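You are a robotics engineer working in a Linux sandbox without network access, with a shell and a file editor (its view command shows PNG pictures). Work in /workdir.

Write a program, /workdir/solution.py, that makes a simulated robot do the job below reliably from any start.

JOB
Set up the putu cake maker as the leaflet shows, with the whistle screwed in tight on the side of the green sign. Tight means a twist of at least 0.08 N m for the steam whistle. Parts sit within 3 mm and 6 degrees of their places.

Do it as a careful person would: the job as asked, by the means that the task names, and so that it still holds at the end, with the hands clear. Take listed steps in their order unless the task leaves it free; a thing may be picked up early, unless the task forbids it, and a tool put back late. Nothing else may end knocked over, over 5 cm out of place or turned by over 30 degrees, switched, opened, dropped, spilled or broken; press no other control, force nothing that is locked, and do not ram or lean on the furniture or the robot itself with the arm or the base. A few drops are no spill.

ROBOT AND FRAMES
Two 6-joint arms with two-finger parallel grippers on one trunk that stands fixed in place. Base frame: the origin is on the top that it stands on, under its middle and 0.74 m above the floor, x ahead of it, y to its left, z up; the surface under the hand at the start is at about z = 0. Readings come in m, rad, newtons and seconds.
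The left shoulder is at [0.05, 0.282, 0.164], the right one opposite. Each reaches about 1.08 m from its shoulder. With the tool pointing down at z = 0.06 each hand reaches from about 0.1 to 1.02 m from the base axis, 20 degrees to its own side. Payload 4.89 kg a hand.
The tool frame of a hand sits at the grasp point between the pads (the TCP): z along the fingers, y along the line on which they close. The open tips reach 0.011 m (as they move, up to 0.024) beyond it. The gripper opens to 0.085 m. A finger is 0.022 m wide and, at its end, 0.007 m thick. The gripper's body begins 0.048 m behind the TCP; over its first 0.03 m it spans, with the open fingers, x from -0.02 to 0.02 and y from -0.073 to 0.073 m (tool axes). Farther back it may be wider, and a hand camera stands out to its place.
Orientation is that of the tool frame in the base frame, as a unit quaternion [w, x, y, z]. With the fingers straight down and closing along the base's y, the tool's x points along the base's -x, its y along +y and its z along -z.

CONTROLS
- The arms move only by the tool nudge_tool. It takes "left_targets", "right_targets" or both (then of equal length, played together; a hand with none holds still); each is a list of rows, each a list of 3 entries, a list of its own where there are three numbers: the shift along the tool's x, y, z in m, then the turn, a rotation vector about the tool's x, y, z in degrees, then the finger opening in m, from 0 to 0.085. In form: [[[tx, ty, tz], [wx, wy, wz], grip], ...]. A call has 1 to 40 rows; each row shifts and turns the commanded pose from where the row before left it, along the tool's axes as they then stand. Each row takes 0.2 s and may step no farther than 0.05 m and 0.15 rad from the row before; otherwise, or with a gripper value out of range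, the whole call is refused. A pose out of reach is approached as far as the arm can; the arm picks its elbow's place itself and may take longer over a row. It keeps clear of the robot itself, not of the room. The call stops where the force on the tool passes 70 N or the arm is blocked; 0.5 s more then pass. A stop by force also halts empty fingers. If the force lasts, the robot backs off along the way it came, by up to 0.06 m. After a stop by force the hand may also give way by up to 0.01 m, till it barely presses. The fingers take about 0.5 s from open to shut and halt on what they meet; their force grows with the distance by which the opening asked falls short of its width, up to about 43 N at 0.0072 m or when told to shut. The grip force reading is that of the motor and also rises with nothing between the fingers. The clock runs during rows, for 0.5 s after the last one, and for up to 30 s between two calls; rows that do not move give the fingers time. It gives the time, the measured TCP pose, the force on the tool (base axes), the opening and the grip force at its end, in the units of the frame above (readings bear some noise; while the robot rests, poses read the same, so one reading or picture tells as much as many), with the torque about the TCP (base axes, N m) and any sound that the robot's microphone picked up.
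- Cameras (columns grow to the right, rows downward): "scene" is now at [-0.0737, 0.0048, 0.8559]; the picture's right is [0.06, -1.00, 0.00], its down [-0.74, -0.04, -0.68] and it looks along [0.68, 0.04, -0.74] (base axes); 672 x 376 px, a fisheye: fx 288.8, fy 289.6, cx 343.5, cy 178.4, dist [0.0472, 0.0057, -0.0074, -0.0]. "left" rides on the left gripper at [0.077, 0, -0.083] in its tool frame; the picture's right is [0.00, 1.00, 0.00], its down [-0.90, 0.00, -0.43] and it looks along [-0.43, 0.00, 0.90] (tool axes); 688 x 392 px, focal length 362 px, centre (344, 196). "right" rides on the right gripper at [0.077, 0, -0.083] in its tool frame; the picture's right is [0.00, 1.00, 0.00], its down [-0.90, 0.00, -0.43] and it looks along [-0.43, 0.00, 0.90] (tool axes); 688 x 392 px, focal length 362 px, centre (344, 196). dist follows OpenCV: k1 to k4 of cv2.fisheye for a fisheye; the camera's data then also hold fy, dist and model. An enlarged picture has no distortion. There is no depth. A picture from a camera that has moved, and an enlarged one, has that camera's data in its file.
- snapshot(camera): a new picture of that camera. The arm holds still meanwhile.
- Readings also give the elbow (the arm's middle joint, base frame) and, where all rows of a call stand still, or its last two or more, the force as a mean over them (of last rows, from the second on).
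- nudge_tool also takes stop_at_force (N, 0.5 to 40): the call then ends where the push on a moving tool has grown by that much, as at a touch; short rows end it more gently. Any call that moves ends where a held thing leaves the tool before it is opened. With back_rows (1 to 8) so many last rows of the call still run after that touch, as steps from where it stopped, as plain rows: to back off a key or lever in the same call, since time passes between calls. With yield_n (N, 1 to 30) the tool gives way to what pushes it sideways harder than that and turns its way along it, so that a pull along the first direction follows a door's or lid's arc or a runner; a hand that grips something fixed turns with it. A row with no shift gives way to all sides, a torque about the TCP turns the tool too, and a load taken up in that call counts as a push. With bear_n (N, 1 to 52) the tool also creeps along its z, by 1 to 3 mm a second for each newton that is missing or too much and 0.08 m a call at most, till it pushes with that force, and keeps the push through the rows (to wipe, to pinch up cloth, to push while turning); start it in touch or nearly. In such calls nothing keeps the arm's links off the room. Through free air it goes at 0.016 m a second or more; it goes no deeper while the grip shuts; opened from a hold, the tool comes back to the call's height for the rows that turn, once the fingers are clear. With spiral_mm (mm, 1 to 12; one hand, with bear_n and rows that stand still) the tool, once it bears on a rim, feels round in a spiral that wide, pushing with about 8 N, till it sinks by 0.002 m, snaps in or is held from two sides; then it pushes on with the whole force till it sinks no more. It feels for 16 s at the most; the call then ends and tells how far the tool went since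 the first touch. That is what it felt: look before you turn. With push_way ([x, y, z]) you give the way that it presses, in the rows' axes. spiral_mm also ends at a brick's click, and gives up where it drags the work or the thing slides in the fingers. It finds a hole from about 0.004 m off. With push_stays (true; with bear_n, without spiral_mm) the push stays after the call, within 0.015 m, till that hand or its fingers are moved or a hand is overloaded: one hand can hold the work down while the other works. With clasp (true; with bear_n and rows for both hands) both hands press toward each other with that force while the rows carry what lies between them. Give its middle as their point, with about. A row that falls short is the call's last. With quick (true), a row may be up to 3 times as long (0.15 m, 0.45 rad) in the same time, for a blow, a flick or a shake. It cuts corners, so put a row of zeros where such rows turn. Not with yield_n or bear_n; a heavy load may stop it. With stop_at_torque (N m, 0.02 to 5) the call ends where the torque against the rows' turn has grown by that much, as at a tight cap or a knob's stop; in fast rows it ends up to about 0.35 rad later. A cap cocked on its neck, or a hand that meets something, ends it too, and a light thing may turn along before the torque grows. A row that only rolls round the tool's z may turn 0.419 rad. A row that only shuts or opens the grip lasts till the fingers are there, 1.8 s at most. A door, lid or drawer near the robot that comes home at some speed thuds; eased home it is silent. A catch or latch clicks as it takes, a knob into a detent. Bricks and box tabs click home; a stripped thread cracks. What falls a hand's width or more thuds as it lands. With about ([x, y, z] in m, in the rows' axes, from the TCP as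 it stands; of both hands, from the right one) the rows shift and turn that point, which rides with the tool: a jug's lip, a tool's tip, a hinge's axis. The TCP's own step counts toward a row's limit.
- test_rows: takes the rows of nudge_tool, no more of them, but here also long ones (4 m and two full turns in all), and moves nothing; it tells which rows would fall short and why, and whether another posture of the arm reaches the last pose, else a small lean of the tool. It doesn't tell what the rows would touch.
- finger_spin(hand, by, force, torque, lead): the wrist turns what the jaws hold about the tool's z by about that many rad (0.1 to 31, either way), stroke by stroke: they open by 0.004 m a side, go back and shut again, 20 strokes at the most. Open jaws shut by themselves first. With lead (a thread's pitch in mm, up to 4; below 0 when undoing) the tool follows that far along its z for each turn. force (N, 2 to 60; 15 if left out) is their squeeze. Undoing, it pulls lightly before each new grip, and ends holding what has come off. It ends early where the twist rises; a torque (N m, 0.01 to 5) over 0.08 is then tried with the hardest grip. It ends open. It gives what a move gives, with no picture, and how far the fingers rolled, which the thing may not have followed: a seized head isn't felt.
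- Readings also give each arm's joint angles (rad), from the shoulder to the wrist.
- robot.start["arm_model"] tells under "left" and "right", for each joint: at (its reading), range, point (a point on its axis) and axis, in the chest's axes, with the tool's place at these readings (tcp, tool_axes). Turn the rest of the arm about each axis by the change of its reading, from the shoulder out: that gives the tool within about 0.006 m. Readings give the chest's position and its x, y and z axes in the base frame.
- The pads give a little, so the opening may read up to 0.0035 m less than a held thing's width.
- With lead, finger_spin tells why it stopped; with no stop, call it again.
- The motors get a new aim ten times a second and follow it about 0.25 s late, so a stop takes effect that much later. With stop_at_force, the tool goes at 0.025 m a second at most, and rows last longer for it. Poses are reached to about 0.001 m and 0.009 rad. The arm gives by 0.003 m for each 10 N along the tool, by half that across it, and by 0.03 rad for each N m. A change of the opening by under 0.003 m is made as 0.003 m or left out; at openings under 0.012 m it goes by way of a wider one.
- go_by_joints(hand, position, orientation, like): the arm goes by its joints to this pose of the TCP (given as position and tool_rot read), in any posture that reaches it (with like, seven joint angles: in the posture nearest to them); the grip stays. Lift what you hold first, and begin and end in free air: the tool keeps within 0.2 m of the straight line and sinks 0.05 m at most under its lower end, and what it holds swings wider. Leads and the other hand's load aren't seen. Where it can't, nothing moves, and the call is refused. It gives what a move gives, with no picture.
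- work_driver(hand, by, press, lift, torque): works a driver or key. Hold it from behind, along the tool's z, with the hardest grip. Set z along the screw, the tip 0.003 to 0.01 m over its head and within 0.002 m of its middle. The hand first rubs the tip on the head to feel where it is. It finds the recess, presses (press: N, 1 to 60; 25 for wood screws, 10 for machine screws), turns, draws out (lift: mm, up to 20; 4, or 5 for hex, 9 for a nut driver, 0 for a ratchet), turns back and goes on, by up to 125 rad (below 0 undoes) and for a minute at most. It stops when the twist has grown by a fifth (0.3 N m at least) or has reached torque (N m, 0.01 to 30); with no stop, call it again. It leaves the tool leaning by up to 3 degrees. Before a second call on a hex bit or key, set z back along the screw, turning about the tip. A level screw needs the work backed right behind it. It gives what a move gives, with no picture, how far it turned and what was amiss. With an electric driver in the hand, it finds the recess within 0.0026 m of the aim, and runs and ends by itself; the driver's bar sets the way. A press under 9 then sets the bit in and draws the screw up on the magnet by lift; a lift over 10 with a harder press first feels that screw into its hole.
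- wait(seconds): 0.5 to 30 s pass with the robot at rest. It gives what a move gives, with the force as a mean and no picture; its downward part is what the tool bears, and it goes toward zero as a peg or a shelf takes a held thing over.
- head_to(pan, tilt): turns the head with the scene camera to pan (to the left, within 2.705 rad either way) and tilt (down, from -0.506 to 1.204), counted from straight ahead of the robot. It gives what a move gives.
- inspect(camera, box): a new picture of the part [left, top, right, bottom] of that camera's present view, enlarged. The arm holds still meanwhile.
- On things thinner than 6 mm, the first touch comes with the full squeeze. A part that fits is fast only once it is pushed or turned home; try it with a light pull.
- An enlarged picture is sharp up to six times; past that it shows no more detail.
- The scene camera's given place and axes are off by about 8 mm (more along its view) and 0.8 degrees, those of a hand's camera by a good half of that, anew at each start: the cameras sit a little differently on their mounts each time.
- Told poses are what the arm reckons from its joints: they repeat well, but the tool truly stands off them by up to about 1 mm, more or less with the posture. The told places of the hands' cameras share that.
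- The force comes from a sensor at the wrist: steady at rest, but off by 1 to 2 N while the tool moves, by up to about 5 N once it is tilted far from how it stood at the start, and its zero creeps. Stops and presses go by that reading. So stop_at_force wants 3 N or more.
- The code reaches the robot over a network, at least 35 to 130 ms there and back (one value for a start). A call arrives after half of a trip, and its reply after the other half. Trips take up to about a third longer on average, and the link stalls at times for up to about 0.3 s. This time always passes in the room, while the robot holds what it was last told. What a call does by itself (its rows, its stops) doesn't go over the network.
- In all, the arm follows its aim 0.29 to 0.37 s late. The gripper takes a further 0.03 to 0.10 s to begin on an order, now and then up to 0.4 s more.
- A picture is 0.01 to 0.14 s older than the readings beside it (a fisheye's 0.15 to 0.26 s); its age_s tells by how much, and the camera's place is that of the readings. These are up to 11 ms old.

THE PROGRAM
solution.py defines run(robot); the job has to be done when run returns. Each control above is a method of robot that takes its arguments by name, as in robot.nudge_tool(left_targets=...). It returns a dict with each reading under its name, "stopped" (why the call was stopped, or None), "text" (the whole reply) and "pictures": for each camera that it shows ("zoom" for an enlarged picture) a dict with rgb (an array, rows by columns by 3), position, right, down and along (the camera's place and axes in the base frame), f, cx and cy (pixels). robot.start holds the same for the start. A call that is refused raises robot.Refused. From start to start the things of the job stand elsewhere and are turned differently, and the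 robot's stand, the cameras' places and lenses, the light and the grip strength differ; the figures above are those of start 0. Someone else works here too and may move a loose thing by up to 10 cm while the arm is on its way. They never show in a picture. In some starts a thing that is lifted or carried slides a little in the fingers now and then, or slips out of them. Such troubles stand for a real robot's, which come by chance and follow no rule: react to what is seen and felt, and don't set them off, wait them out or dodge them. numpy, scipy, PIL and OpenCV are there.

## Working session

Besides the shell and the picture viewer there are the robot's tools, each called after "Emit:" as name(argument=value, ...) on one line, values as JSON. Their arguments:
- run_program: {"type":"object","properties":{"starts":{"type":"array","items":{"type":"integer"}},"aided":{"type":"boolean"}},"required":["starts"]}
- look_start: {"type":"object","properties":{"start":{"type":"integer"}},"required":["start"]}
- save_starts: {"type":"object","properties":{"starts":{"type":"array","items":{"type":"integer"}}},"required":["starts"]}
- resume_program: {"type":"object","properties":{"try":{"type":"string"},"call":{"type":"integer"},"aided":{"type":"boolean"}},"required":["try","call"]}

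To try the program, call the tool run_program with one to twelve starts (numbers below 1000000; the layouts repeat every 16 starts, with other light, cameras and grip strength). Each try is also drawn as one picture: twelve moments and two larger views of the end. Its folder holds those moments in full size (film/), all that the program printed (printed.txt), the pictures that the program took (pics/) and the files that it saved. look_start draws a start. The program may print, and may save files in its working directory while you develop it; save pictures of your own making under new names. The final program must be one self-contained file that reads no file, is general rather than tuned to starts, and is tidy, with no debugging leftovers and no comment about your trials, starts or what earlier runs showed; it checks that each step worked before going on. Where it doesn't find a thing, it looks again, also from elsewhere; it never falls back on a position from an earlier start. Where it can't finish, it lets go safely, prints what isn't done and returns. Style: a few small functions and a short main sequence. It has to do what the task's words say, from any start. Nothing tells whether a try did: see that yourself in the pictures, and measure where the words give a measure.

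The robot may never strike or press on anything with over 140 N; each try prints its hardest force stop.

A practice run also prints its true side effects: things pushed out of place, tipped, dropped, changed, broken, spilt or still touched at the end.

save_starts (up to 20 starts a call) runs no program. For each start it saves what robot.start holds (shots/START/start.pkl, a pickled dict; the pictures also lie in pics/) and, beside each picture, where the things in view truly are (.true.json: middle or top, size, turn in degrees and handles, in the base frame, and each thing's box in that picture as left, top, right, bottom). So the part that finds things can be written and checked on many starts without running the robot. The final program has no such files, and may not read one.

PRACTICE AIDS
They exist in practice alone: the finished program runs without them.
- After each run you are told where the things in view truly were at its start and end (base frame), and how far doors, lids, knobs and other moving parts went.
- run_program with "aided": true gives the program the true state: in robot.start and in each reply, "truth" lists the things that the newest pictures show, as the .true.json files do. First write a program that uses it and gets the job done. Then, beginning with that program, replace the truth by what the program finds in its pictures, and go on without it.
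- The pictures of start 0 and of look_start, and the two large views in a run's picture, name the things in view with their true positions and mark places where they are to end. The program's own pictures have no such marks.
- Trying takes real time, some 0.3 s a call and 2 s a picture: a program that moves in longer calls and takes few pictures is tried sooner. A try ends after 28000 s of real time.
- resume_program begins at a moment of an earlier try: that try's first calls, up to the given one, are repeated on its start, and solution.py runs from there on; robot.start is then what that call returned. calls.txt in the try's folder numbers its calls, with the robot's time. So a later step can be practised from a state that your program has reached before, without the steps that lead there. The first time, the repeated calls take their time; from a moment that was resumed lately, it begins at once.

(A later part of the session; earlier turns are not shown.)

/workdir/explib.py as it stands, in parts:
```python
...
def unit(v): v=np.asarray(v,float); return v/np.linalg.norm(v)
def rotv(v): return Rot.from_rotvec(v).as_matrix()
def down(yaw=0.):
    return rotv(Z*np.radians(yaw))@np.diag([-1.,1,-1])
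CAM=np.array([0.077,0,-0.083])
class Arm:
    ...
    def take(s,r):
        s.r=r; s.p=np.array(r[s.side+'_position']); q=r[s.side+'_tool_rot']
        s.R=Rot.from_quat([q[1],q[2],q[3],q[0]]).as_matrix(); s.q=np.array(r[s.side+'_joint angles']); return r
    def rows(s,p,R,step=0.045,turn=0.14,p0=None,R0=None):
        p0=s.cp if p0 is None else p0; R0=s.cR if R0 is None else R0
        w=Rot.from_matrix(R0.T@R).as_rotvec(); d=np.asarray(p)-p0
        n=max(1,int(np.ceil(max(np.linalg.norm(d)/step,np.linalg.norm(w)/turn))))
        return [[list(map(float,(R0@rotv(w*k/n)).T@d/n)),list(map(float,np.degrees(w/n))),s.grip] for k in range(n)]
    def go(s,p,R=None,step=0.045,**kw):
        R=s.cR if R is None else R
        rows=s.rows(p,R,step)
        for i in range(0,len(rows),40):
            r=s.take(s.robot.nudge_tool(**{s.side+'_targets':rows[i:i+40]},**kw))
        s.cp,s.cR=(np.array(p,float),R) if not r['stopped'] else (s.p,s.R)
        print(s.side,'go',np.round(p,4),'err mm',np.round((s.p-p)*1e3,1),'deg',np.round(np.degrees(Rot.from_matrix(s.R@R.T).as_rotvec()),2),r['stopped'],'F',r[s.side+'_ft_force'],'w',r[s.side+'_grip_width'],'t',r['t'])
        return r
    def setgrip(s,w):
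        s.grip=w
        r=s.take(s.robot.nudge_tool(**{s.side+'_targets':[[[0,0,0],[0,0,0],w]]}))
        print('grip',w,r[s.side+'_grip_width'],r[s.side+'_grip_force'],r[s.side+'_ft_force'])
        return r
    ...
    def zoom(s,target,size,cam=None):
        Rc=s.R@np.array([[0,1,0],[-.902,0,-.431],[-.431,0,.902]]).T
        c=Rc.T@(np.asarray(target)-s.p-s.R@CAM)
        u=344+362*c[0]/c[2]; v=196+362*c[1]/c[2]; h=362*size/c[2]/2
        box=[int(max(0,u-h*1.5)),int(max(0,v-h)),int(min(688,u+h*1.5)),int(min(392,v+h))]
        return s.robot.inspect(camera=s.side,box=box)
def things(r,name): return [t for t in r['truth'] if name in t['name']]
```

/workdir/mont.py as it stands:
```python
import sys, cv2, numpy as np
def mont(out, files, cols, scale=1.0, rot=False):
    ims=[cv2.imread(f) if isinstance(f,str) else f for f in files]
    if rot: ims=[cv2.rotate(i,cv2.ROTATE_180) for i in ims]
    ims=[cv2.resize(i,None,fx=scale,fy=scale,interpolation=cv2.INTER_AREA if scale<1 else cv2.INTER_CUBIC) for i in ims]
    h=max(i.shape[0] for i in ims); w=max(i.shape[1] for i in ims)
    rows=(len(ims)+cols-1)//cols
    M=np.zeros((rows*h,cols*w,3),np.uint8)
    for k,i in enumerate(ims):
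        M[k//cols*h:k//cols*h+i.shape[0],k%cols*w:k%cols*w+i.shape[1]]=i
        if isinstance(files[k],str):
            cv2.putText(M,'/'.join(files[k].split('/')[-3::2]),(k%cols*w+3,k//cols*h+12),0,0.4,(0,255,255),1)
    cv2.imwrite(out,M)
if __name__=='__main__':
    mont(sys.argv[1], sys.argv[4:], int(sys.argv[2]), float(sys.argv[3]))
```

View /workdir/v/a.png

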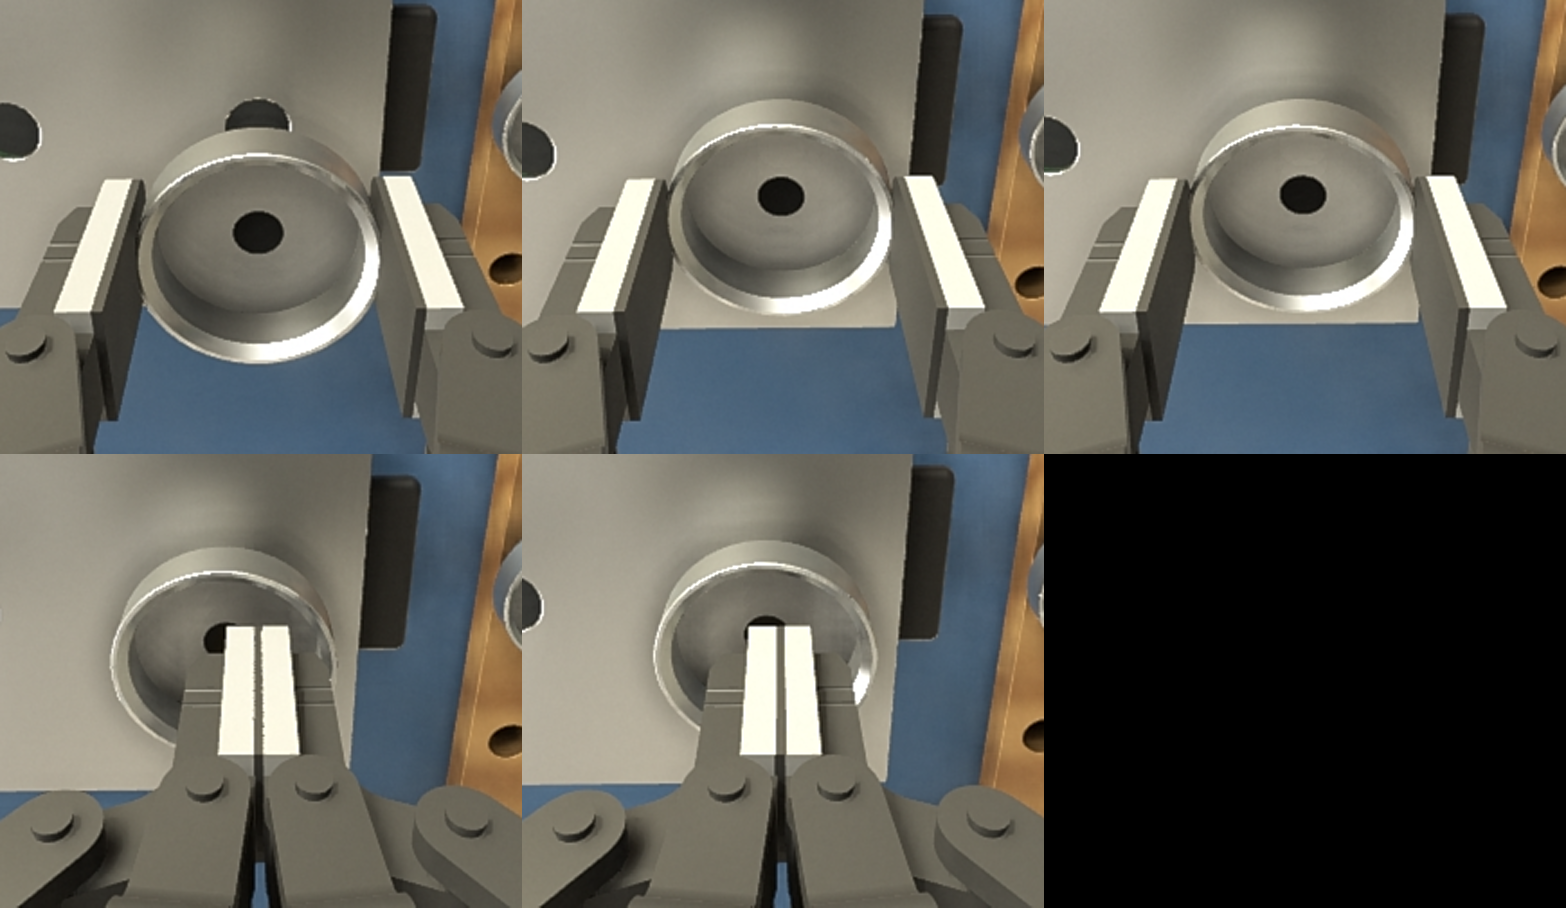

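```bash
cd /workdir; cat > body.py <<'EOF'
def run(robot):
    L=Arm(robot,'left')
    L.grip=0
    def log(tag,r):
        L.take(r); s=robot.snapshot(camera='left')
        n=[(t['centre'],t['tilt']) for t in things(s,'nozzle') if t['centre'][2]>0.07]
        print(tag,np.round((L.p-[0.275,-0.025,0])*1e3,1).tolist(),r['left_ft_force'],r['left_grip_width'],r['t'],str(r['stopped'])[28:60],n,[round(L.p[2]-c[0][2],4) for c in n], [k for k in r if 'sound' in k or 'hear' in k])
    log('start',robot.start)
    for i in range(14):
        log('step',robot.nudge_tool(left_targets=[[[0,0,0.002],[0,0,0],0]]))
    log('up',robot.nudge_tool(left_targets=[[[0,0,-0.025],[0,0,0],0]]))
    log('stop10',robot.nudge_tool(left_targets=[[[0,0,0.03],[0,0,0],0]],stop_at_force=10))
    log('up',robot.nudge_tool(left_targets=[[[0,0,-0.02],[0,0,0],0]]))
EOF
cat explib.py body.py > solution.py
```

```text
(no output)
```

Emit:
resume_program(try="runs/008_start11", call=39, aided=true)

```text
start 11: the program ran to its end; ended at 158 s after 35 calls; force stops 0; side effects: putu nozzle2 is still touched; picture: runs/010_start11/film.png
truly, at the start (base frame, m): putu boiler middle [0.275, -0.13, 0.05], turned -90.0 degrees; boiler lid middle [0.43, -0.13, 0.03], turned -90.0 degrees; steam nozzle middle [0.254, 0.227, 0.032], turned -99.0 degrees; brass strainer middle [0.178, 0.09, 0.023], turned 173.0 degrees; putu bamboo mould middle [0.227, -0.384, 0.042], turned -116.0 degrees; steam nozzle middle [0.296, 0.075, 0.034], turned -90.0 degrees; brass strainer middle [0.357, 0.14, 0.023], turned -76.0 degrees; putu bamboo mould middle [0.502, -0.406, 0.042], turned -96.0 degrees; steam nozzle middle [0.358, 0.217, 0.032], turned 96.0 degrees; brass strainer middle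 [0.469, 0.236, 0.023], turned 174.0 degrees; putu bamboo mould middle [0.395, -0.46, 0.042], turned -78.0 degrees; steam nozzle middle [0.448, 0.075, 0.034], turned -90.0 degrees; brass strainer middle [0.486, 0.164, 0.023], turned 108.0 degrees; putu bamboo mould middle [0.426, -0.382, 0.042], turned -173.0 degrees; steam whistle middle [0.295, -0.44, 0.049], turned -90.0 degrees; putu cake maker leaflet middle [0.627, 0.107, 0.133], turned -90.0 degrees
truly, at the end (base frame, m): putu boiler middle [0.275, -0.13, 0.05], turned -90.0 degrees; boiler lid middle [0.275, -0.131, 0.095], turned -90.0 degrees; steam nozzle middle [0.254, 0.227, 0.032], turned -99.0 degrees; brass strainer middle [0.178, 0.09, 0.023], turned 173.0 degrees; steam nozzle middle [0.296, 0.075, 0.034], turned -90.0 degrees; brass strainer middle [0.357, 0.14, 0.023], turned -76.0 degrees; putu bamboo mould middle [0.502, -0.406, 0.042], turned -96.0 degrees; steam nozzle middle [0.274, -0.025, 0.115], turned 101.0 degrees; brass strainer middle [0.469, 0.236, 0.023], turned 174.0 degrees; putu bamboo mould middle [0.395, -0.46, 0.042], turned -78.0 degrees; putu bamboo mould middle [0.426, -0.382, 0.042], turned -173.0 degrees; steam whistle middle [0.235, -0.131, 0.111], turned -29.0 degrees; blue work board middle [0.335, -0.13, 0.014], turned -90.0 degrees; putu cake maker leaflet middle [0.627, 0.107, 0.133], turned -90.0 degrees
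start [-0.3, 0.3, 149.0] [0.0, 0.4, -0.3] 0.0444 138.7  [([0.275, -0.024, 0.11], 1)] [np.float64(0.039)] []
step [0.0, 0.4, 147.0] [0.3, 0.2, 0.1] 0.0444 139.8  [([0.275, -0.024, 0.108], 1)] [np.float64(0.039)] []
step [-0.4, 0.6, 144.5] [-0.1, 0.0, -0.3] 0.0444 140.8  [([0.275, -0.024, 0.106], 1)] [np.float64(0.0385)] []
step [-0.3, 0.3, 142.5] [0.5, 0.2, 0.1] 0.0444 141.8  [([0.275, -0.024, 0.104], 1)] [np.float64(0.0385)] []
step [-0.3, 0.3, 140.4] [0.4, 0.1, -0.1] 0.0444 143.0  [([0.275, -0.024, 0.101], 1)] [np.float64(0.0394)] []
step [-0.6, 0.3, 138.4] [0.5, 0.1, -0.1] 0.0444 144.0  [([0.275, -0.024, 0.099], 1)] [np.float64(0.0394)] []
step [-0.6, 0.4, 136.2] [0.6, 0.1, 0.2] 0.0444 145.0  [([0.275, -0.024, 0.097], 1)] [np.float64(0.0392)] []
step [-0.6, 0.4, 135.3] [0.4, 0.0, -0.1] 0.0444 146.1  [([0.275, -0.024, 0.096], 1)] [np.float64(0.0393)] []
step [-0.5, 0.3, 134.9] [0.0, 0.8, 4.6] 0.0444 147.1  [([0.275, -0.024, 0.096], 1)] [np.float64(0.0389)] []
step [-0.5, 0.2, 134.9] [-1.1, 2.0, 10.7] 0.0444 148.1  [([0.275, -0.025, 0.096], 1)] [np.float64(0.0389)] []
step [-0.4, 0.3, 134.6] [-2.3, 3.0, 15.3] 0.0444 149.2  [([0.275, -0.025, 0.096], 1)] [np.float64(0.0386)] []
step [-0.1, -0.5, 134.0] [-2.7, 2.5, 19.0] 0.0444 150.2  [([0.275, -0.025, 0.096], 2)] [np.float64(0.038)] []
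step [0.0, -0.6, 133.8] [-2.9, 0.8, 21.2] 0.0444 151.3  [([0.275, -0.025, 0.096], 3)] [np.float64(0.0378)] []
step [0.3, -1.0, 133.6] [-3.4, 0.9, 25.7] 0.0444 152.3  [([0.276, -0.026, 0.096], 4)] [np.float64(0.0376)] []
step [0.8, -0.5, 125.8] [0.2, 1.5, 12.9] 0.044 153.3  [([0.275, -0.025, 0.095], 0)] [np.float64(0.0308)] []
up [0.0, 0.2, 145.8] [0.4, 0.4, -0.7] 0.044 154.4  [([0.275, -0.025, 0.115], 0)] [np.float64(0.0308)] []
stop10 [0.2, -0.1, 125.9] [0.8, 0.0, 1.3] 0.044 156.3 : the force on the tool changed  [([0.275, -0.025, 0.096], 0)] [np.float64(0.0299)] []
up [-0.2, 0.2, 145.8] [0.5, 0.2, -0.3] 0.044 157.3  [([0.274, -0.025, 0.115], 0)] [np.float64(0.0308)] []
```

```bash
cd /workdir; D=$(ls -d runs/* | tail -1); head -6 $D/printed.txt | cut -c1-200
```

```text
start [-0.3, 0.3, 149.0] [0.0, 0.4, -0.3] 0.0444 138.7  [([0.275, -0.024, 0.11], 1)] [np.float64(0.039)] []
step [0.0, 0.4, 147.0] [0.3, 0.2, 0.1] 0.0444 139.8  [([0.275, -0.024, 0.108], 1)] [np.float64(0.039)] []
step [-0.4, 0.6, 144.5] [-0.1, 0.0, -0.3] 0.0444 140.8  [([0.275, -0.024, 0.106], 1)] [np.float64(0.0385)] []
step [-0.3, 0.3, 142.5] [0.5, 0.2, 0.1] 0.0444 141.8  [([0.275, -0.024, 0.104], 1)] [np.float64(0.0385)] []
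step [-0.3, 0.3, 140.4] [0.4, 0.1, -0.1] 0.0444 143.0  [([0.275, -0.024, 0.101], 1)] [np.float64(0.0394)] []
step [-0.6, 0.3, 138.4] [0.5, 0.1, -0.1] 0.0444 144.0  [([0.275, -0.024, 0.099], 1)] [np.float64(0.0394)] []
```

```bash
cd /workdir
cat > body.py <<'EOF'
def run(robot):
    L=Arm(robot,'left'); R=Arm(robot,'right'); data=[]; truth={}
    def keep(tag,A,r):
        pic=list(r['pictures'].values())[0]
        ok,png=cv2.imencode('.png',pic['rgb'][:,:,::-1])
        data.append(dict(tag=tag,side=A.side,pic={k:v for k,v in pic.items() if k!='rgb'},png=png,truth=r.get('truth'),p=A.p,R=A.R,q=A.q,w=A.r[A.side+'_grip_width']))
        for t in r.get('truth') or []: truth[t['name'],round(t['centre'][0],2),round(t['centre'][1],2)]=t
    def snap(tag,A): keep(tag,A,robot.snapshot(camera=A.side))
    def can(A,p,Rr): return 'every row' in robot.test_rows(**{A.side+'_targets':A.rows(p,Rr,0.3,0.8)})['text']
    def view(A,target,Rr,d):
        p=np.asarray(target)-Rr@unit([-0.43,0,0.9])*d-Rr@CAM
        if not can(A,p,Rr): return False
        A.go(p,Rr); return True
    flat=rotv([0,np.radians(25.5),0])@down(0)
    for A in (L,R): A.go([*A.p[:2],0.4],down(0))
    L.go([0.35,0.6,0.4])
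    for A,y in ((R,-0.12),(R,-0.42),(L,0.2)):
        if A is L: R.go([0.4,-0.6,0.4],down(0))
        view(A,[0.35,y,0],flat,0.48); snap('survey',A)
        keep('tile',A,robot.inspect(camera=A.side,box=[150,0,538,221])); keep('tile',A,robot.inspect(camera=A.side,box=[150,171,538,392]))
        if y!=-0.12:
            for w in (0.045,0.012): A.setgrip(w); snap('fingers',A)
            A.setgrip(0.085)
    T=list(truth.values())
    lid=[t for t in T if 'lid' in t['name']][0]['centre']; boiler=[t for t in T if t['name']=='putu boiler'][0]['centre']
    for A in (L,R):
        for yaw,tx,ty,d in ((0,0,0,0.42),(60,0,0,0.42),(-60,0,0,0.42),(0,20,20,0.42),(0,-20,20,0.42),(90,0,20,0.42)):
            if view(A,lid,rotv(np.radians([tx,ty,0]))@down(yaw),d): keep('lid',A,A.zoom(lid,0.22))
        A.go([*A.p[:2],0.38],down(0))
        view(A,boiler,flat,0.42); snap('boiler',A)
        for t in T:
            c=t['centre']
            if not any(k in t['name'] for k in (('nozzle','strainer') if A is L else ('mould','whistle'))): continue
            for Rr in (down(0),flat,rotv([0,np.radians(45),0])@down(0)):
                if view(A,c,Rr,0.28):
                    snap('near',A)
                    if t['tilt'] or np.random.rand()<0.3: keep('close',A,A.zoom(c,0.09))
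                    break
        A.go([*A.p[:2],0.38],down(0)); A.go([0.35,0.6 if A is L else -0.6,0.4])
    pickle.dump(data,open('data.pkl','wb'))
EOF
sed -i "s/^        print(s.side,'go'/        if r['stopped']: print(s.side,'go'/; s/^        print('grip'.*//" explib.py
cat explib.py body.py > solution.py
```

```text
(no output)
```

Emit:
run_program(starts=[0,14], aided=true)

```text
start 0: the program ran to its end; ended at 90 s after 117 calls; force stops 0; side effects: none; picture: runs/011_start0/film.png
truly, at the start (base frame, m): putu boiler middle [0.212, -0.15, 0.05], turned -81.0 degrees; boiler lid middle [0.533, -0.195, 0.028], turned 169.0 degrees; steam nozzle middle [0.225, 0.22, 0.032], turned 123.0 degrees; brass strainer middle [0.171, 0.08, 0.02], turned 179.0 degrees; putu bamboo mould middle [0.217, -0.458, 0.042], turned 60.0 degrees; steam nozzle middle [0.31, 0.075, 0.034], turned -90.0 degrees; brass strainer middle [0.441, 0.01, 0.023], turned 136.0 degrees; putu bamboo mould middle [0.338, -0.379, 0.042], turned 151.0 degrees; steam nozzle middle [0.381, 0.116, 0.032], turned -113.0 degrees; brass strainer middle [0.448, 0.142, 0.023], turned -84.0 degrees; putu bamboo mould middle [0.327, -0.495, 0.042], turned 39.0 degrees; steam nozzle middle [0.359, 0.232, 0.032], turned -22.0 degrees; brass strainer middle [0.457, 0.247, 0.023], turned -89.0 degrees; putu bamboo mould middle [0.498, -0.402, 0.042], turned -146.0 degrees; steam whistle middle [0.31, -0.44, 0.049], turned -90.0 degrees; putu cake maker leaflet middle [0.635, 0.11, 0.133], turned -90.0 degrees
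truly, at the end (base frame, m): putu boiler middle [0.212, -0.15, 0.05], turned -81.0 degrees; boiler lid middle [0.533, -0.195, 0.028], turned 169.0 degrees; steam nozzle middle [0.225, 0.22, 0.032], turned 123.0 degrees; brass strainer middle [0.171, 0.08, 0.02], turned 179.0 degrees; steam nozzle middle [0.31, 0.075, 0.034], turned -90.0 degrees; brass strainer middle [0.441, 0.01, 0.023], turned 136.0 degrees; putu bamboo mould middle [0.338, -0.379, 0.042], turned 151.0 degrees; steam nozzle middle [0.381, 0.116, 0.032], turned -113.0 degrees; brass strainer middle [0.448, 0.142, 0.023], turned -84.0 degrees; putu bamboo mould middle [0.327, -0.495, 0.042], turned 39.0 degrees; steam nozzle middle [0.359, 0.232, 0.032], turned -22.0 degrees; brass strainer middle [0.457, 0.247, 0.023], turned -89.0 degrees; putu bamboo mould middle [0.498, -0.402, 0.042], turned -146.0 degrees; steam whistle middle [0.31, -0.44, 0.049], turned -90.0 degrees

start 14: the program ran to its end; ended at 102 s after 122 calls; force stops 0; side effects: none; picture: runs/011_start14/film.png
truly, at the start (base frame, m): putu boiler middle [0.129, -0.192, 0.047], turned -5.0 degrees; boiler lid middle [0.428, -0.037, 0.03], turned -91.0 degrees; steam nozzle middle [0.26, 0.327, 0.032], turned 89.0 degrees; putu bamboo mould middle [0.205, -0.308, 0.042], turned -136.0 degrees; steam nozzle middle [0.296, 0.169, 0.034], turned -91.0 degrees; brass strainer middle [0.377, 0.31, 0.023], turned -31.0 degrees; putu bamboo mould middle [0.305, -0.444, 0.042], turned -138.0 degrees; steam nozzle middle [0.385, 0.129, 0.029], turned -167.0 degrees; brass strainer middle [0.303, 0.242, 0.023], turned -23.0 degrees; putu bamboo mould middle [0.341, -0.321, 0.042], turned -127.0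 degrees; steam nozzle middle [0.492, 0.179, 0.027], turned 50.0 degrees; brass strainer middle [0.482, 0.256, 0.023], turned 97.0 degrees; putu bamboo mould middle [0.428, -0.29, 0.042], turned -163.0 degrees; steam whistle middle [0.29, -0.346, 0.049], turned -91.0 degrees; blue work board middle [0.333, -0.036, 0.014], turned -91.0 degrees; putu cake maker leaflet middle [0.625, 0.215, 0.133], turned -90.0 degrees
truly, at the end (base frame, m): putu boiler middle [0.129, -0.192, 0.047], turned -5.0 degrees; boiler lid middle [0.428, -0.037, 0.03], turned -91.0 degrees; steam nozzle middle [0.26, 0.327, 0.032], turned 89.0 degrees; brass strainer middle [0.159, 0.288, 0.02], turned -14.0 degrees; putu bamboo mould middle [0.205, -0.308, 0.042], turned -136.0 degrees; steam nozzle middle [0.296, 0.169, 0.034], turned -91.0 degrees; brass strainer middle [0.377, 0.31, 0.023], turned -31.0 degrees; putu bamboo mould middle [0.305, -0.444, 0.042], turned -138.0 degrees; steam nozzle middle [0.385, 0.129, 0.029], turned -167.0 degrees; brass strainer middle [0.303, 0.242, 0.023], turned -23.0 degrees; putu bamboo mould middle [0.341, -0.321, 0.042], turned -127.0 degrees; steam nozzle middle [0.492, 0.179, 0.027], turned 50.0 degrees; brass strainer middle [0.482, 0.256, 0.023], turned 97.0 degrees; putu bamboo mould middle [0.428, -0.29, 0.042], turned -163.0 degrees; steam whistle middle [0.29, -0.346, 0.049], turned -91.0 degrees
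```

```bash
cd /workdir; ls runs/*_start14; du -sh runs; df -h . | tail -1
```

```text
calls.txt
data.pkl
film
film.png
pics
printed.txt
solution.py
153M	runs
/dev/vda        252G  1.6G   80G   2% /
```

```bash
cd /workdir; cat > dat.py <<'EOF'
import pickle,glob,cv2,numpy as np
def load(start):
    f=sorted(glob.glob(f'/workdir/runs/*_start{start}/data.pkl'))[0]
    D=pickle.load(open(f,'rb'))
    for d in D:
        d['bgr']=cv2.imdecode(d['png'],1); d['pic']['rgb']=d['bgr'][:,:,::-1].copy()
    return D
EOF
python3 - <<'EOF'
from dat import *; from mont import mont
D=load(14); print([(d['tag'],d['side'][0]) for d in D])
mont('v/a.png',[d['bgr'] for d in D if d['tag'] in('survey','boiler')]+[d['bgr'] for d in D if d['tag']=='fingers'][:1],2,1.0)
EOF
```

```text
[('survey', 'r'), ('tile', 'r'), ('tile', 'r'), ('survey', 'r'), ('tile', 'r'), ('tile', 'r'), ('fingers', 'r'), ('fingers', 'r'), ('survey', 'l'), ('tile', 'l'), ('tile', 'l'), ('fingers', 'l'), ('fingers', 'l'), ('lid', 'l'), ('lid', 'l'), ('lid', 'l'), ('lid', 'l'), ('lid', 'l'), ('lid', 'l'), ('boiler', 'l'), ('near', 'l'), ('close', 'l'), ('near', 'l'), ('close', 'l'), ('near', 'l'), ('near', 'l'), ('near', 'l'), ('close', 'l'), ('near', 'l'), ('near', 'l'), ('close', 'l'), ('near', 'l'), ('lid', 'r'), ('lid', 'r'), ('lid', 'r'), ('lid', 'r'), ('lid', 'r'), ('lid', 'r'), ('boiler', 'r'), ('near', 'r'), ('near', 'r'), ('near', 'r'), ('near', 'r'), ('near', 'r')]
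```

View /workdir/v/a.png

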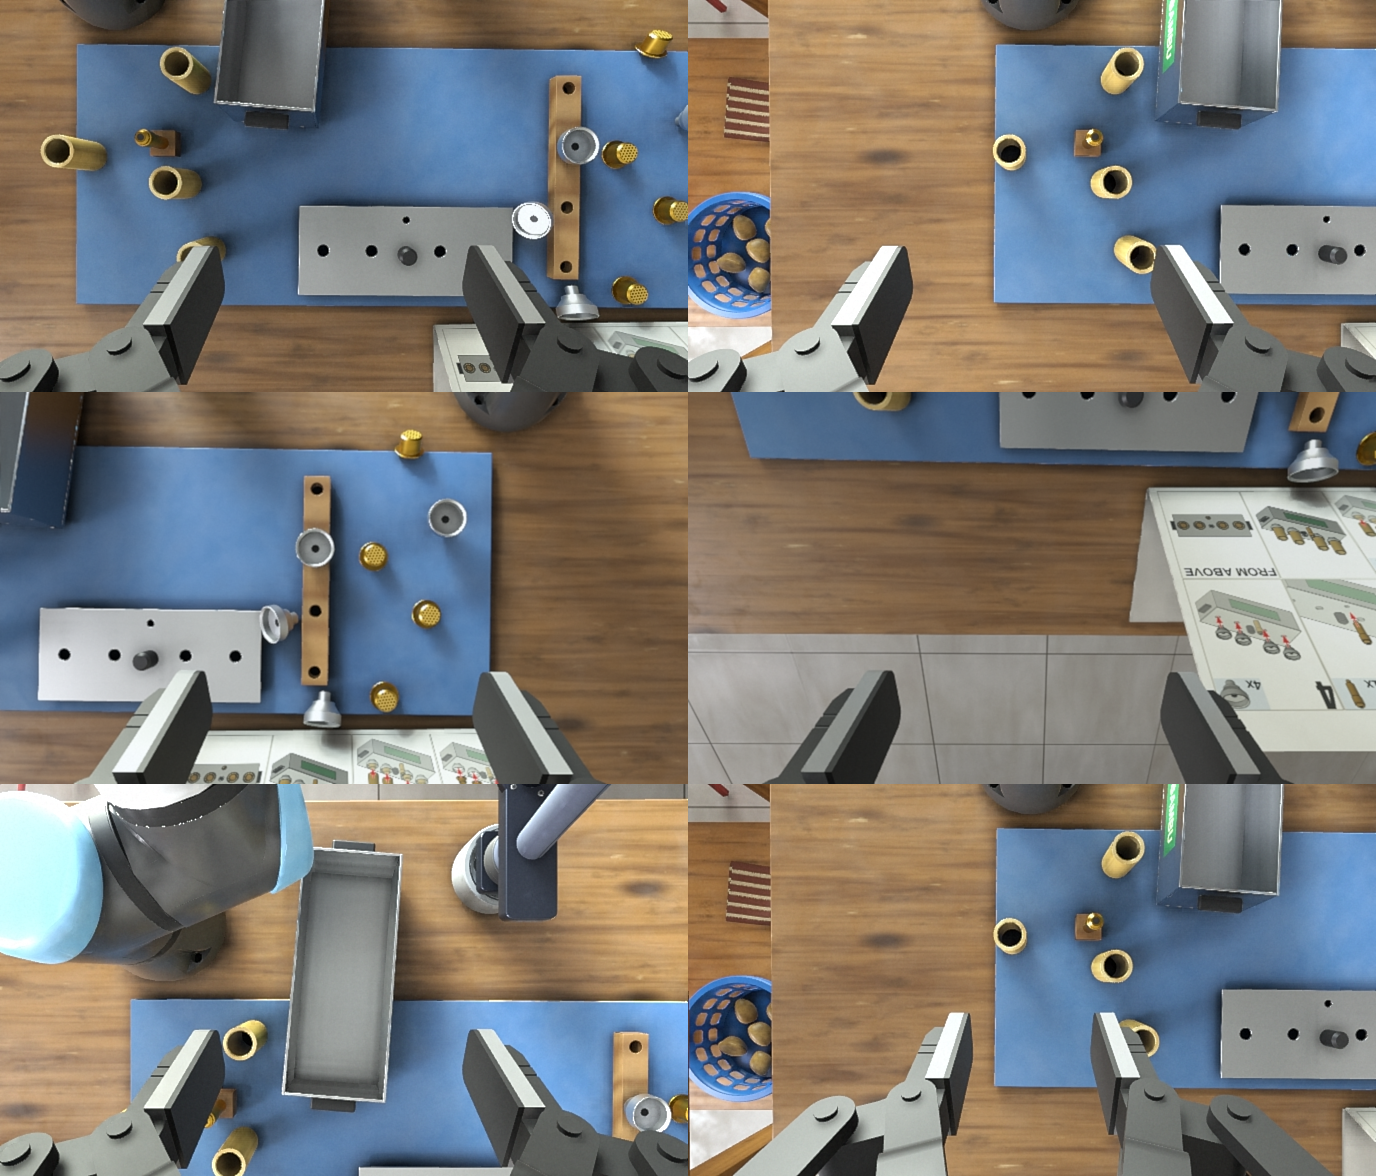

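Emit:
run_program(starts=[1,2,3,4,5,6,13,15], aided=true)

```text
start 1: the program ran to its end; ended at 93 s after 117 calls; force stops 0; side effects: none; picture: runs/012_start1/film.png
truly, at the start (base frame, m): putu boiler middle [0.275, -0.23, 0.05], turned -90.0 degrees; boiler lid middle [0.43, -0.23, 0.03], turned -90.0 degrees; steam nozzle middle [0.249, 0.126, 0.032], turned 145.0 degrees; brass strainer middle [0.173, -0.016, 0.023], turned -180.0 degrees; steam nozzle middle [0.296, 0.011, 0.032], turned -142.0 degrees; brass strainer middle [0.348, 0.151, 0.023], turned -174.0 degrees; steam nozzle middle [0.372, -0.025, 0.034], turned -90.0 degrees; brass strainer middle [0.319, 0.089, 0.023], turned -47.0 degrees; putu bamboo mould middle [0.375, -0.416, 0.042], turned -117.0 degrees; steam nozzle middle [0.442, 0.02, 0.027], turned -65.0 degrees; brass strainer middle [0.427, 0.146, 0.023], turned 121.0 degrees; putu bamboo mould middle [0.472, -0.519, 0.042], turned -167.0 degrees; putu cake maker leaflet middle [0.627, -0.018, 0.133], turned -89.0 degrees; blue work board middle [0.335, -0.23, 0.014], turned -90.0 degrees
truly, at the end (base frame, m): putu boiler middle [0.275, -0.23, 0.05], turned -90.0 degrees; boiler lid middle [0.43, -0.23, 0.03], turned -90.0 degrees; steam nozzle middle [0.249, 0.126, 0.032], turned 145.0 degrees; brass strainer middle [0.173, -0.016, 0.023], turned -180.0 degrees; putu bamboo mould middle [0.26, -0.463, 0.042], turned -132.0 degrees; steam nozzle middle [0.296, 0.011, 0.032], turned -142.0 degrees; brass strainer middle [0.348, 0.151, 0.023], turned -174.0 degrees; putu bamboo mould middle [0.363, -0.529, 0.042], turned -19.0 degrees; steam nozzle middle [0.372, -0.025, 0.034], turned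 -90.0 degrees; brass strainer middle [0.319, 0.089, 0.023], turned -47.0 degrees; putu bamboo mould middle [0.375, -0.416, 0.042], turned -117.0 degrees; steam nozzle middle [0.442, 0.02, 0.027], turned -65.0 degrees; brass strainer middle [0.427, 0.146, 0.023], turned 121.0 degrees; putu bamboo mould middle [0.472, -0.519, 0.042], turned -167.0 degrees; steam whistle middle [0.295, -0.54, 0.049], turned -90.0 degrees

start 2: the program ran to its end; ended at 90 s after 120 calls; force stops 0; side effects: none; picture: runs/012_start2/film.png
truly, at the start (base frame, m): putu boiler middle [0.249, -0.168, 0.05], turned 108.0 degrees; boiler lid middle [0.43, -0.105, 0.03], turned -91.0 degrees; steam nozzle middle [0.175, 0.117, 0.032], turned -117.0 degrees; brass strainer middle [0.232, 0.268, 0.023], turned 9.0 degrees; putu bamboo mould middle [0.204, -0.388, 0.042], turned 12.0 degrees; steam nozzle middle [0.299, 0.102, 0.034], turned -91.0 degrees; brass strainer middle [0.301, 0.187, 0.023], turned -91.0 degrees; putu bamboo mould middle [0.428, -0.412, 0.042], turned -84.0 degrees; steam nozzle middle [0.463, 0.232, 0.032], turned 71.0 degrees; brass strainer middle [0.366, 0.138, 0.023], turned -124.0 degrees; putu bamboo mould middle [0.548, -0.348, 0.018], turned 91.0 degrees; steam nozzle middle [0.336, 0.255, 0.032], turned -167.0 degrees; brass strainer middle [0.495, 0.087, 0.023], turned 142.0 degrees; putu bamboo mould middle [0.348, -0.442, 0.042], turned 32.0 degrees; steam whistle middle [0.29, -0.412, 0.049], turned -91.0 degrees; putu cake maker leaflet middle [0.635, 0.16, 0.133], turned -90.0 degrees
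truly, at the end (base frame, m): putu boiler middle [0.249, -0.168, 0.05], turned 108.0 degrees; boiler lid middle [0.43, -0.105, 0.03], turned -91.0 degrees; steam nozzle middle [0.175, 0.117, 0.032], turned -117.0 degrees; brass strainer middle [0.232, 0.268, 0.023], turned 9.0 degrees; steam nozzle middle [0.299, 0.102, 0.034], turned -91.0 degrees; brass strainer middle [0.301, 0.187, 0.023], turned -91.0 degrees; putu bamboo mould middle [0.428, -0.412, 0.042], turned -84.0 degrees; steam nozzle middle [0.463, 0.232, 0.032], turned 71.0 degrees; brass strainer middle [0.366, 0.138, 0.023], turned -124.0 degrees; putu bamboo mould middle [0.548, -0.348, 0.018], turned 91.0 degrees; steam nozzle middle [0.336, 0.255, 0.032], turned -167.0 degrees; brass strainer middle [0.495, 0.087, 0.023], turned 142.0 degrees; putu bamboo mould middle [0.348, -0.442, 0.042], turned 32.0 degrees; steam whistle middle [0.29, -0.412, 0.049], turned -91.0 degrees

start 3: the program ran to its end; ended at 94 s after 122 calls; force stops 0; side effects: none; picture: runs/012_start3/film.png
truly, at the start (base frame, m): putu boiler middle [0.274, -0.146, 0.05], turned -92.0 degrees; boiler lid middle [0.435, -0.195, 0.03], turned -100.0 degrees; steam nozzle middle [0.177, 0.12, 0.032], turned 82.0 degrees; brass strainer middle [0.193, 0.225, 0.023], turned 148.0 degrees; steam nozzle middle [0.456, 0.013, 0.032], turned -72.0 degrees; brass strainer middle [0.303, 0.144, 0.023], turned -92.0 degrees; steam nozzle middle [0.38, 0.102, 0.027], turned 110.0 degrees; brass strainer middle [0.438, 0.227, 0.023], turned -10.0 degrees; putu bamboo mould middle [0.342, -0.406, 0.042], turned 102.0 degrees; steam nozzle middle [0.365, 0.168, 0.032], turned -173.0 degrees; brass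 strainer middle [0.353, 0.234, 0.023], turned 121.0 degrees; putu bamboo mould middle [0.457, -0.423, 0.042], turned 28.0 degrees
truly, at the end (base frame, m): putu boiler middle [0.274, -0.146, 0.05], turned -92.0 degrees; boiler lid middle [0.435, -0.195, 0.03], turned -100.0 degrees; steam nozzle middle [0.177, 0.12, 0.032], turned 82.0 degrees; brass strainer middle [0.193, 0.225, 0.023], turned 148.0 degrees; putu bamboo mould middle [0.219, -0.469, 0.042], turned -118.0 degrees; steam nozzle middle [0.456, 0.013, 0.032], turned -72.0 degrees; brass strainer middle [0.303, 0.144, 0.023], turned -92.0 degrees; putu bamboo mould middle [0.331, -0.543, 0.042], turned -141.0 degrees; steam nozzle middle [0.38, 0.102, 0.027], turned 110.0 degrees; brass strainer middle [0.438, 0.227, 0.023], turned -10.0 degrees; putu bamboo mould middle [0.342, -0.406, 0.042], turned 102.0 degrees; steam nozzle middle [0.365, 0.168, 0.032], turned -173.0 degrees; brass strainer middle [0.353, 0.234, 0.023], turned 121.0 degrees; putu bamboo mould middle [0.457, -0.423, 0.042], turned 28.0 degrees; steam whistle middle [0.284, -0.456, 0.049], turned -92.0 degrees

start 4: the program ran to its end; ended at 84 s after 118 calls; force stops 0; side effects: none; picture: runs/012_start4/film.png
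truly, at the start (base frame, m): putu boiler middle [0.165, -0.199, 0.049], turned 5.0 degrees; boiler lid middle [0.437, -0.151, 0.03], turned -89.0 degrees; steam nozzle middle [0.17, 0.071, 0.032], turned -43.0 degrees; brass strainer middle [0.229, 0.191, 0.023], turned 37.0 degrees; putu bamboo mould middle [0.23, -0.411, 0.042], turned -4.0 degrees; steam nozzle middle [0.329, 0.227, 0.032], turned -147.0 degrees; brass strainer middle [0.371, 0.09, 0.023], turned 141.0 degrees; putu bamboo mould middle [0.356, -0.443, 0.042], turned -91.0 degrees; steam nozzle middle [0.33, -0.03, 0.032], turned -7.0 degrees; brass strainer middle [0.36, 0.159, 0.023], turned 15.0 degrees; putu bamboo mould middle [0.343, -0.355, 0.042], turned 27.0 degrees; steam nozzle middle [0.496, 0.057, 0.027], turned 48.0 degrees; brass strainer middle [0.46, 0.196, 0.023], turned 119.0 degrees; putu bamboo mould middle [0.32, -0.516, 0.042], turned -72.0 degrees; steam whistle middle [0.307, -0.463, 0.049], turned -89.0 degrees; blue work board middle [0.342, -0.152, 0.014], turned -89.0 degrees
truly, at the end (base frame, m): putu boiler middle [0.165, -0.199, 0.049], turned 5.0 degrees; boiler lid middle [0.437, -0.151, 0.03], turned -89.0 degrees; steam nozzle middle [0.17, 0.071, 0.032], turned -43.0 degrees; brass strainer middle [0.229, 0.191, 0.023], turned 37.0 degrees; putu bamboo mould middle [0.23, -0.411, 0.042], turned -4.0 degrees; steam nozzle middle [0.329, 0.227, 0.032], turned -147.0 degrees; brass strainer middle [0.371, 0.09, 0.023], turned 141.0 degrees; putu bamboo mould middle [0.356, -0.443, 0.042], turned -91.0 degrees; steam nozzle middle [0.33, -0.03, 0.032], turned -7.0 degrees; brass strainer middle [0.36, 0.159, 0.023], turned 15.0 degrees; putu bamboo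 mould middle [0.343, -0.355, 0.042], turned 27.0 degrees; steam nozzle middle [0.496, 0.057, 0.027], turned 48.0 degrees; brass strainer middle [0.46, 0.196, 0.023], turned 119.0 degrees; putu bamboo mould middle [0.32, -0.516, 0.042], turned -72.0 degrees; steam whistle middle [0.307, -0.463, 0.049], turned -89.0 degrees

start 5: the program ran to its end; ended at 91 s after 117 calls; force stops 0; side effects: none; picture: runs/012_start5/film.png
truly, at the start (base frame, m): putu boiler middle [0.241, -0.15, 0.05], turned -104.0 degrees; boiler lid middle [0.43, -0.13, 0.03], turned -90.0 degrees; steam nozzle middle [0.22, 0.075, 0.034], turned -90.0 degrees; brass strainer middle [0.187, 0.172, 0.023], turned 151.0 degrees; steam nozzle middle [0.441, 0.234, 0.032], turned 88.0 degrees; brass strainer middle [0.296, 0.16, 0.023], turned -90.0 degrees; putu bamboo mould middle [0.282, -0.39, 0.042], turned 147.0 degrees; steam nozzle middle [0.415, 0.05, 0.033], turned 97.0 degrees; brass strainer middle [0.346, 0.227, 0.023], turned 98.0 degrees; putu bamboo mould middle [0.327, -0.484, 0.042], turned 83.0 degrees; steam nozzle middle [0.494, 0.054, 0.032], turned 54.0 degrees; brass strainer middle [0.364, 0.143, 0.023], turned -112.0 degrees; putu bamboo mould middle [0.466, -0.383, 0.042], turned 75.0 degrees; steam whistle middle [0.295, -0.44, 0.049], turned -90.0 degrees; putu cake maker leaflet middle [0.635, 0.11, 0.133], turned -90.0 degrees
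truly, at the end (base frame, m): putu boiler middle [0.241, -0.15, 0.05], turned -104.0 degrees; boiler lid middle [0.43, -0.13, 0.03], turned -90.0 degrees; steam nozzle middle [0.22, 0.075, 0.034], turned -90.0 degrees; brass strainer middle [0.187, 0.172, 0.023], turned 151.0 degrees; steam nozzle middle [0.441, 0.234, 0.032], turned 88.0 degrees; brass strainer middle [0.296, 0.16, 0.023], turned -90.0 degrees; putu bamboo mould middle [0.282, -0.39, 0.042], turned 147.0 degrees; steam nozzle middle [0.415, 0.05, 0.033], turned 97.0 degrees; brass strainer middle [0.346, 0.227, 0.023], turned 98.0 degrees; putu bamboo mould middle [0.327, -0.484, 0.042], turned 83.0 degrees; steam nozzle middle [0.494, 0.054, 0.032], turned 54.0 degrees; brass strainer middle [0.364, 0.143, 0.023], turned -112.0 degrees; putu bamboo mould middle [0.466, -0.383, 0.042], turned 75.0 degrees; steam whistle middle [0.295, -0.44, 0.049], turned -90.0 degrees

start 6: the program ran to its end; ended at 90 s after 115 calls; force stops 0; side effects: none; picture: runs/012_start6/film.png
truly, at the start (base frame, m): putu boiler middle [0.276, -0.178, 0.05], turned -90.0 degrees; boiler lid middle [0.517, -0.3, 0.029], turned -172.0 degrees; steam nozzle middle [0.176, 0.036, 0.032], turned 127.0 degrees; brass strainer middle [0.19, 0.178, 0.023], turned -35.0 degrees; steam nozzle middle [0.418, -0.154, 0.032], turned -148.0 degrees; brass strainer middle [0.334, 0.205, 0.023], turned 53.0 degrees; putu bamboo mould middle [0.332, -0.386, 0.042], turned 12.0 degrees; steam nozzle middle [0.31, 0.093, 0.032], turned 104.0 degrees; brass strainer middle [0.467, 0.183, 0.023], turned 158.0 degrees; steam nozzle middle [0.469, -0.072, 0.032], turned 45.0 degrees; brass strainer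 middle [0.417, 0.096, 0.023], turned 119.0 degrees; putu bamboo mould middle [0.408, -0.428, 0.042], turned 43.0 degrees; steam whistle middle [0.296, -0.488, 0.049], turned -90.0 degrees; putu cake maker leaflet middle [0.632, 0.018, 0.133], turned -90.0 degrees; blue work board middle [0.336, -0.178, 0.014], turned -90.0 degrees
truly, at the end (base frame, m): putu boiler middle [0.276, -0.178, 0.05], turned -90.0 degrees; boiler lid middle [0.517, -0.3, 0.029], turned -172.0 degrees; steam nozzle middle [0.176, 0.036, 0.032], turned 127.0 degrees; brass strainer middle [0.19, 0.178, 0.023], turned -35.0 degrees; steam nozzle middle [0.418, -0.154, 0.032], turned -148.0 degrees; brass strainer middle [0.334, 0.205, 0.023], turned 53.0 degrees; putu bamboo mould middle [0.332, -0.386, 0.042], turned 12.0 degrees; steam nozzle middle [0.31, 0.093, 0.032], turned 104.0 degrees; brass strainer middle [0.467, 0.183, 0.023], turned 158.0 degrees; putu bamboo mould middle [0.283, -0.571, 0.042], turned 105.0 degrees; steam nozzle middle [0.469, -0.072, 0.032], turned 45.0 degrees; brass strainer middle [0.417, 0.096, 0.023], turned 119.0 degrees; putu bamboo mould middle [0.408, -0.428, 0.042], turned 43.0 degrees; steam whistle middle [0.296, -0.488, 0.049], turned -90.0 degrees

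start 13: the program ran to its end; ended at 98 s after 121 calls; force stops 0; side effects: none; picture: runs/012_start13/film.png
truly, at the start (base frame, m): putu boiler middle [0.226, -0.059, 0.05], turned -121.0 degrees; boiler lid middle [0.43, -0.03, 0.03], turned -90.0 degrees; steam nozzle middle [0.22, 0.175, 0.034], turned -90.0 degrees; putu bamboo mould middle [0.216, -0.303, 0.042], turned -128.0 degrees; steam nozzle middle [0.297, 0.356, 0.032], turned -91.0 degrees; brass strainer middle [0.49, 0.267, 0.023], turned -15.0 degrees; putu bamboo mould middle [0.298, -0.424, 0.042], turned 147.0 degrees; steam nozzle middle [0.487, 0.334, 0.032], turned -75.0 degrees; brass strainer middle [0.375, 0.231, 0.023], turned -176.0 degrees; putu bamboo mould middle [0.393, -0.347, 0.042], turned 132.0 degrees; steam nozzle middle [0.324, 0.132, 0.027], turned -120.0 degrees; brass strainer middle [0.493, 0.185, 0.023], turned 7.0 degrees; putu bamboo mould middle [0.546, -0.404, 0.019], turned -97.0 degrees; steam whistle middle [0.295, -0.34, 0.049], turned -90.0 degrees; blue work board middle [0.335, -0.03, 0.014], turned -90.0 degrees; putu cake maker leaflet middle [0.629, 0.178, 0.133], turned -89.0 degrees
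truly, at the end (base frame, m): putu boiler middle [0.226, -0.059, 0.05], turned -121.0 degrees; boiler lid middle [0.43, -0.03, 0.03], turned -90.0 degrees; steam nozzle middle [0.22, 0.175, 0.034], turned -90.0 degrees; brass strainer middle [0.211, 0.315, 0.023], turned -85.0 degrees; putu bamboo mould middle [0.216, -0.303, 0.042], turned -128.0 degrees; steam nozzle middle [0.297, 0.356, 0.032], turned -91.0 degrees; brass strainer middle [0.49, 0.267, 0.023], turned -15.0 degrees; putu bamboo mould middle [0.298, -0.424, 0.042], turned 147.0 degrees; steam nozzle middle [0.487, 0.334, 0.032], turned -75.0 degrees; brass strainer middle [0.375, 0.231, 0.023], turned -176.0 degrees; putu bamboo mould middle [0.393, -0.347, 0.042], turned 132.0 degrees; steam nozzle middle [0.324, 0.132, 0.027], turned -120.0 degrees; brass strainer middle [0.493, 0.185, 0.023], turned 7.0 degrees; putu bamboo mould middle [0.546, -0.404, 0.019], turned -97.0 degrees; steam whistle middle [0.295, -0.34, 0.049], turned -90.0 degrees

start 15: the program ran to its end; ended at 101 s after 118 calls; force stops 0; side effects: none; picture: runs/012_start15/film.png
truly, at the start (base frame, m): putu boiler middle [0.198, -0.19, 0.05], turned 140.0 degrees; boiler lid middle [0.532, -0.191, 0.028], turned -171.0 degrees; steam nozzle middle [0.23, 0.274, 0.032], turned -144.0 degrees; brass strainer middle [0.155, 0.239, 0.019], turned 64.0 degrees; putu bamboo mould middle [0.191, -0.39, 0.042], turned 118.0 degrees; steam nozzle middle [0.341, 0.277, 0.032], turned -163.0 degrees; brass strainer middle [0.494, 0.01, 0.023], turned -148.0 degrees; putu bamboo mould middle [0.411, -0.33, 0.042], turned 156.0 degrees; steam nozzle middle [0.385, 0.172, 0.027], turned 180.0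 degrees; brass strainer middle [0.47, 0.163, 0.023], turned -49.0 degrees; putu bamboo mould middle [0.351, -0.448, 0.042], turned -21.0 degrees; steam nozzle middle [0.488, 0.288, 0.032], turned 32.0 degrees; brass strainer middle [0.485, 0.093, 0.023], turned 173.0 degrees; putu bamboo mould middle [0.492, -0.374, 0.042], turned -51.0 degrees; steam whistle middle [0.295, -0.39, 0.049], turned -90.0 degrees; putu cake maker leaflet middle [0.635, 0.16, 0.133], turned -90.0 degrees
truly, at the end (base frame, m): putu boiler middle [0.198, -0.19, 0.05], turned 140.0 degrees; boiler lid middle [0.532, -0.191, 0.028], turned -171.0 degrees; steam nozzle middle [0.23, 0.274, 0.032], turned -144.0 degrees; brass strainer middle [0.155, 0.239, 0.019], turned 64.0 degrees; steam nozzle middle [0.341, 0.277, 0.032], turned -163.0 degrees; brass strainer middle [0.494, 0.01, 0.023], turned -148.0 degrees; putu bamboo mould middle [0.411, -0.33, 0.042], turned 156.0 degrees; steam nozzle middle [0.385, 0.172, 0.027], turned 180.0 degrees; brass strainer middle [0.47, 0.163, 0.023], turned -49.0 degrees; putu bamboo mould middle [0.351, -0.448, 0.042], turned -21.0 degrees; steam nozzle middle [0.488, 0.288, 0.032], turned 32.0 degrees; brass strainer middle [0.485, 0.093, 0.023], turned 173.0 degrees; putu bamboo mould middle [0.492, -0.374, 0.042], turned -51.0 degrees; steam whistle middle [0.295, -0.39, 0.049], turned -90.0 degrees
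```

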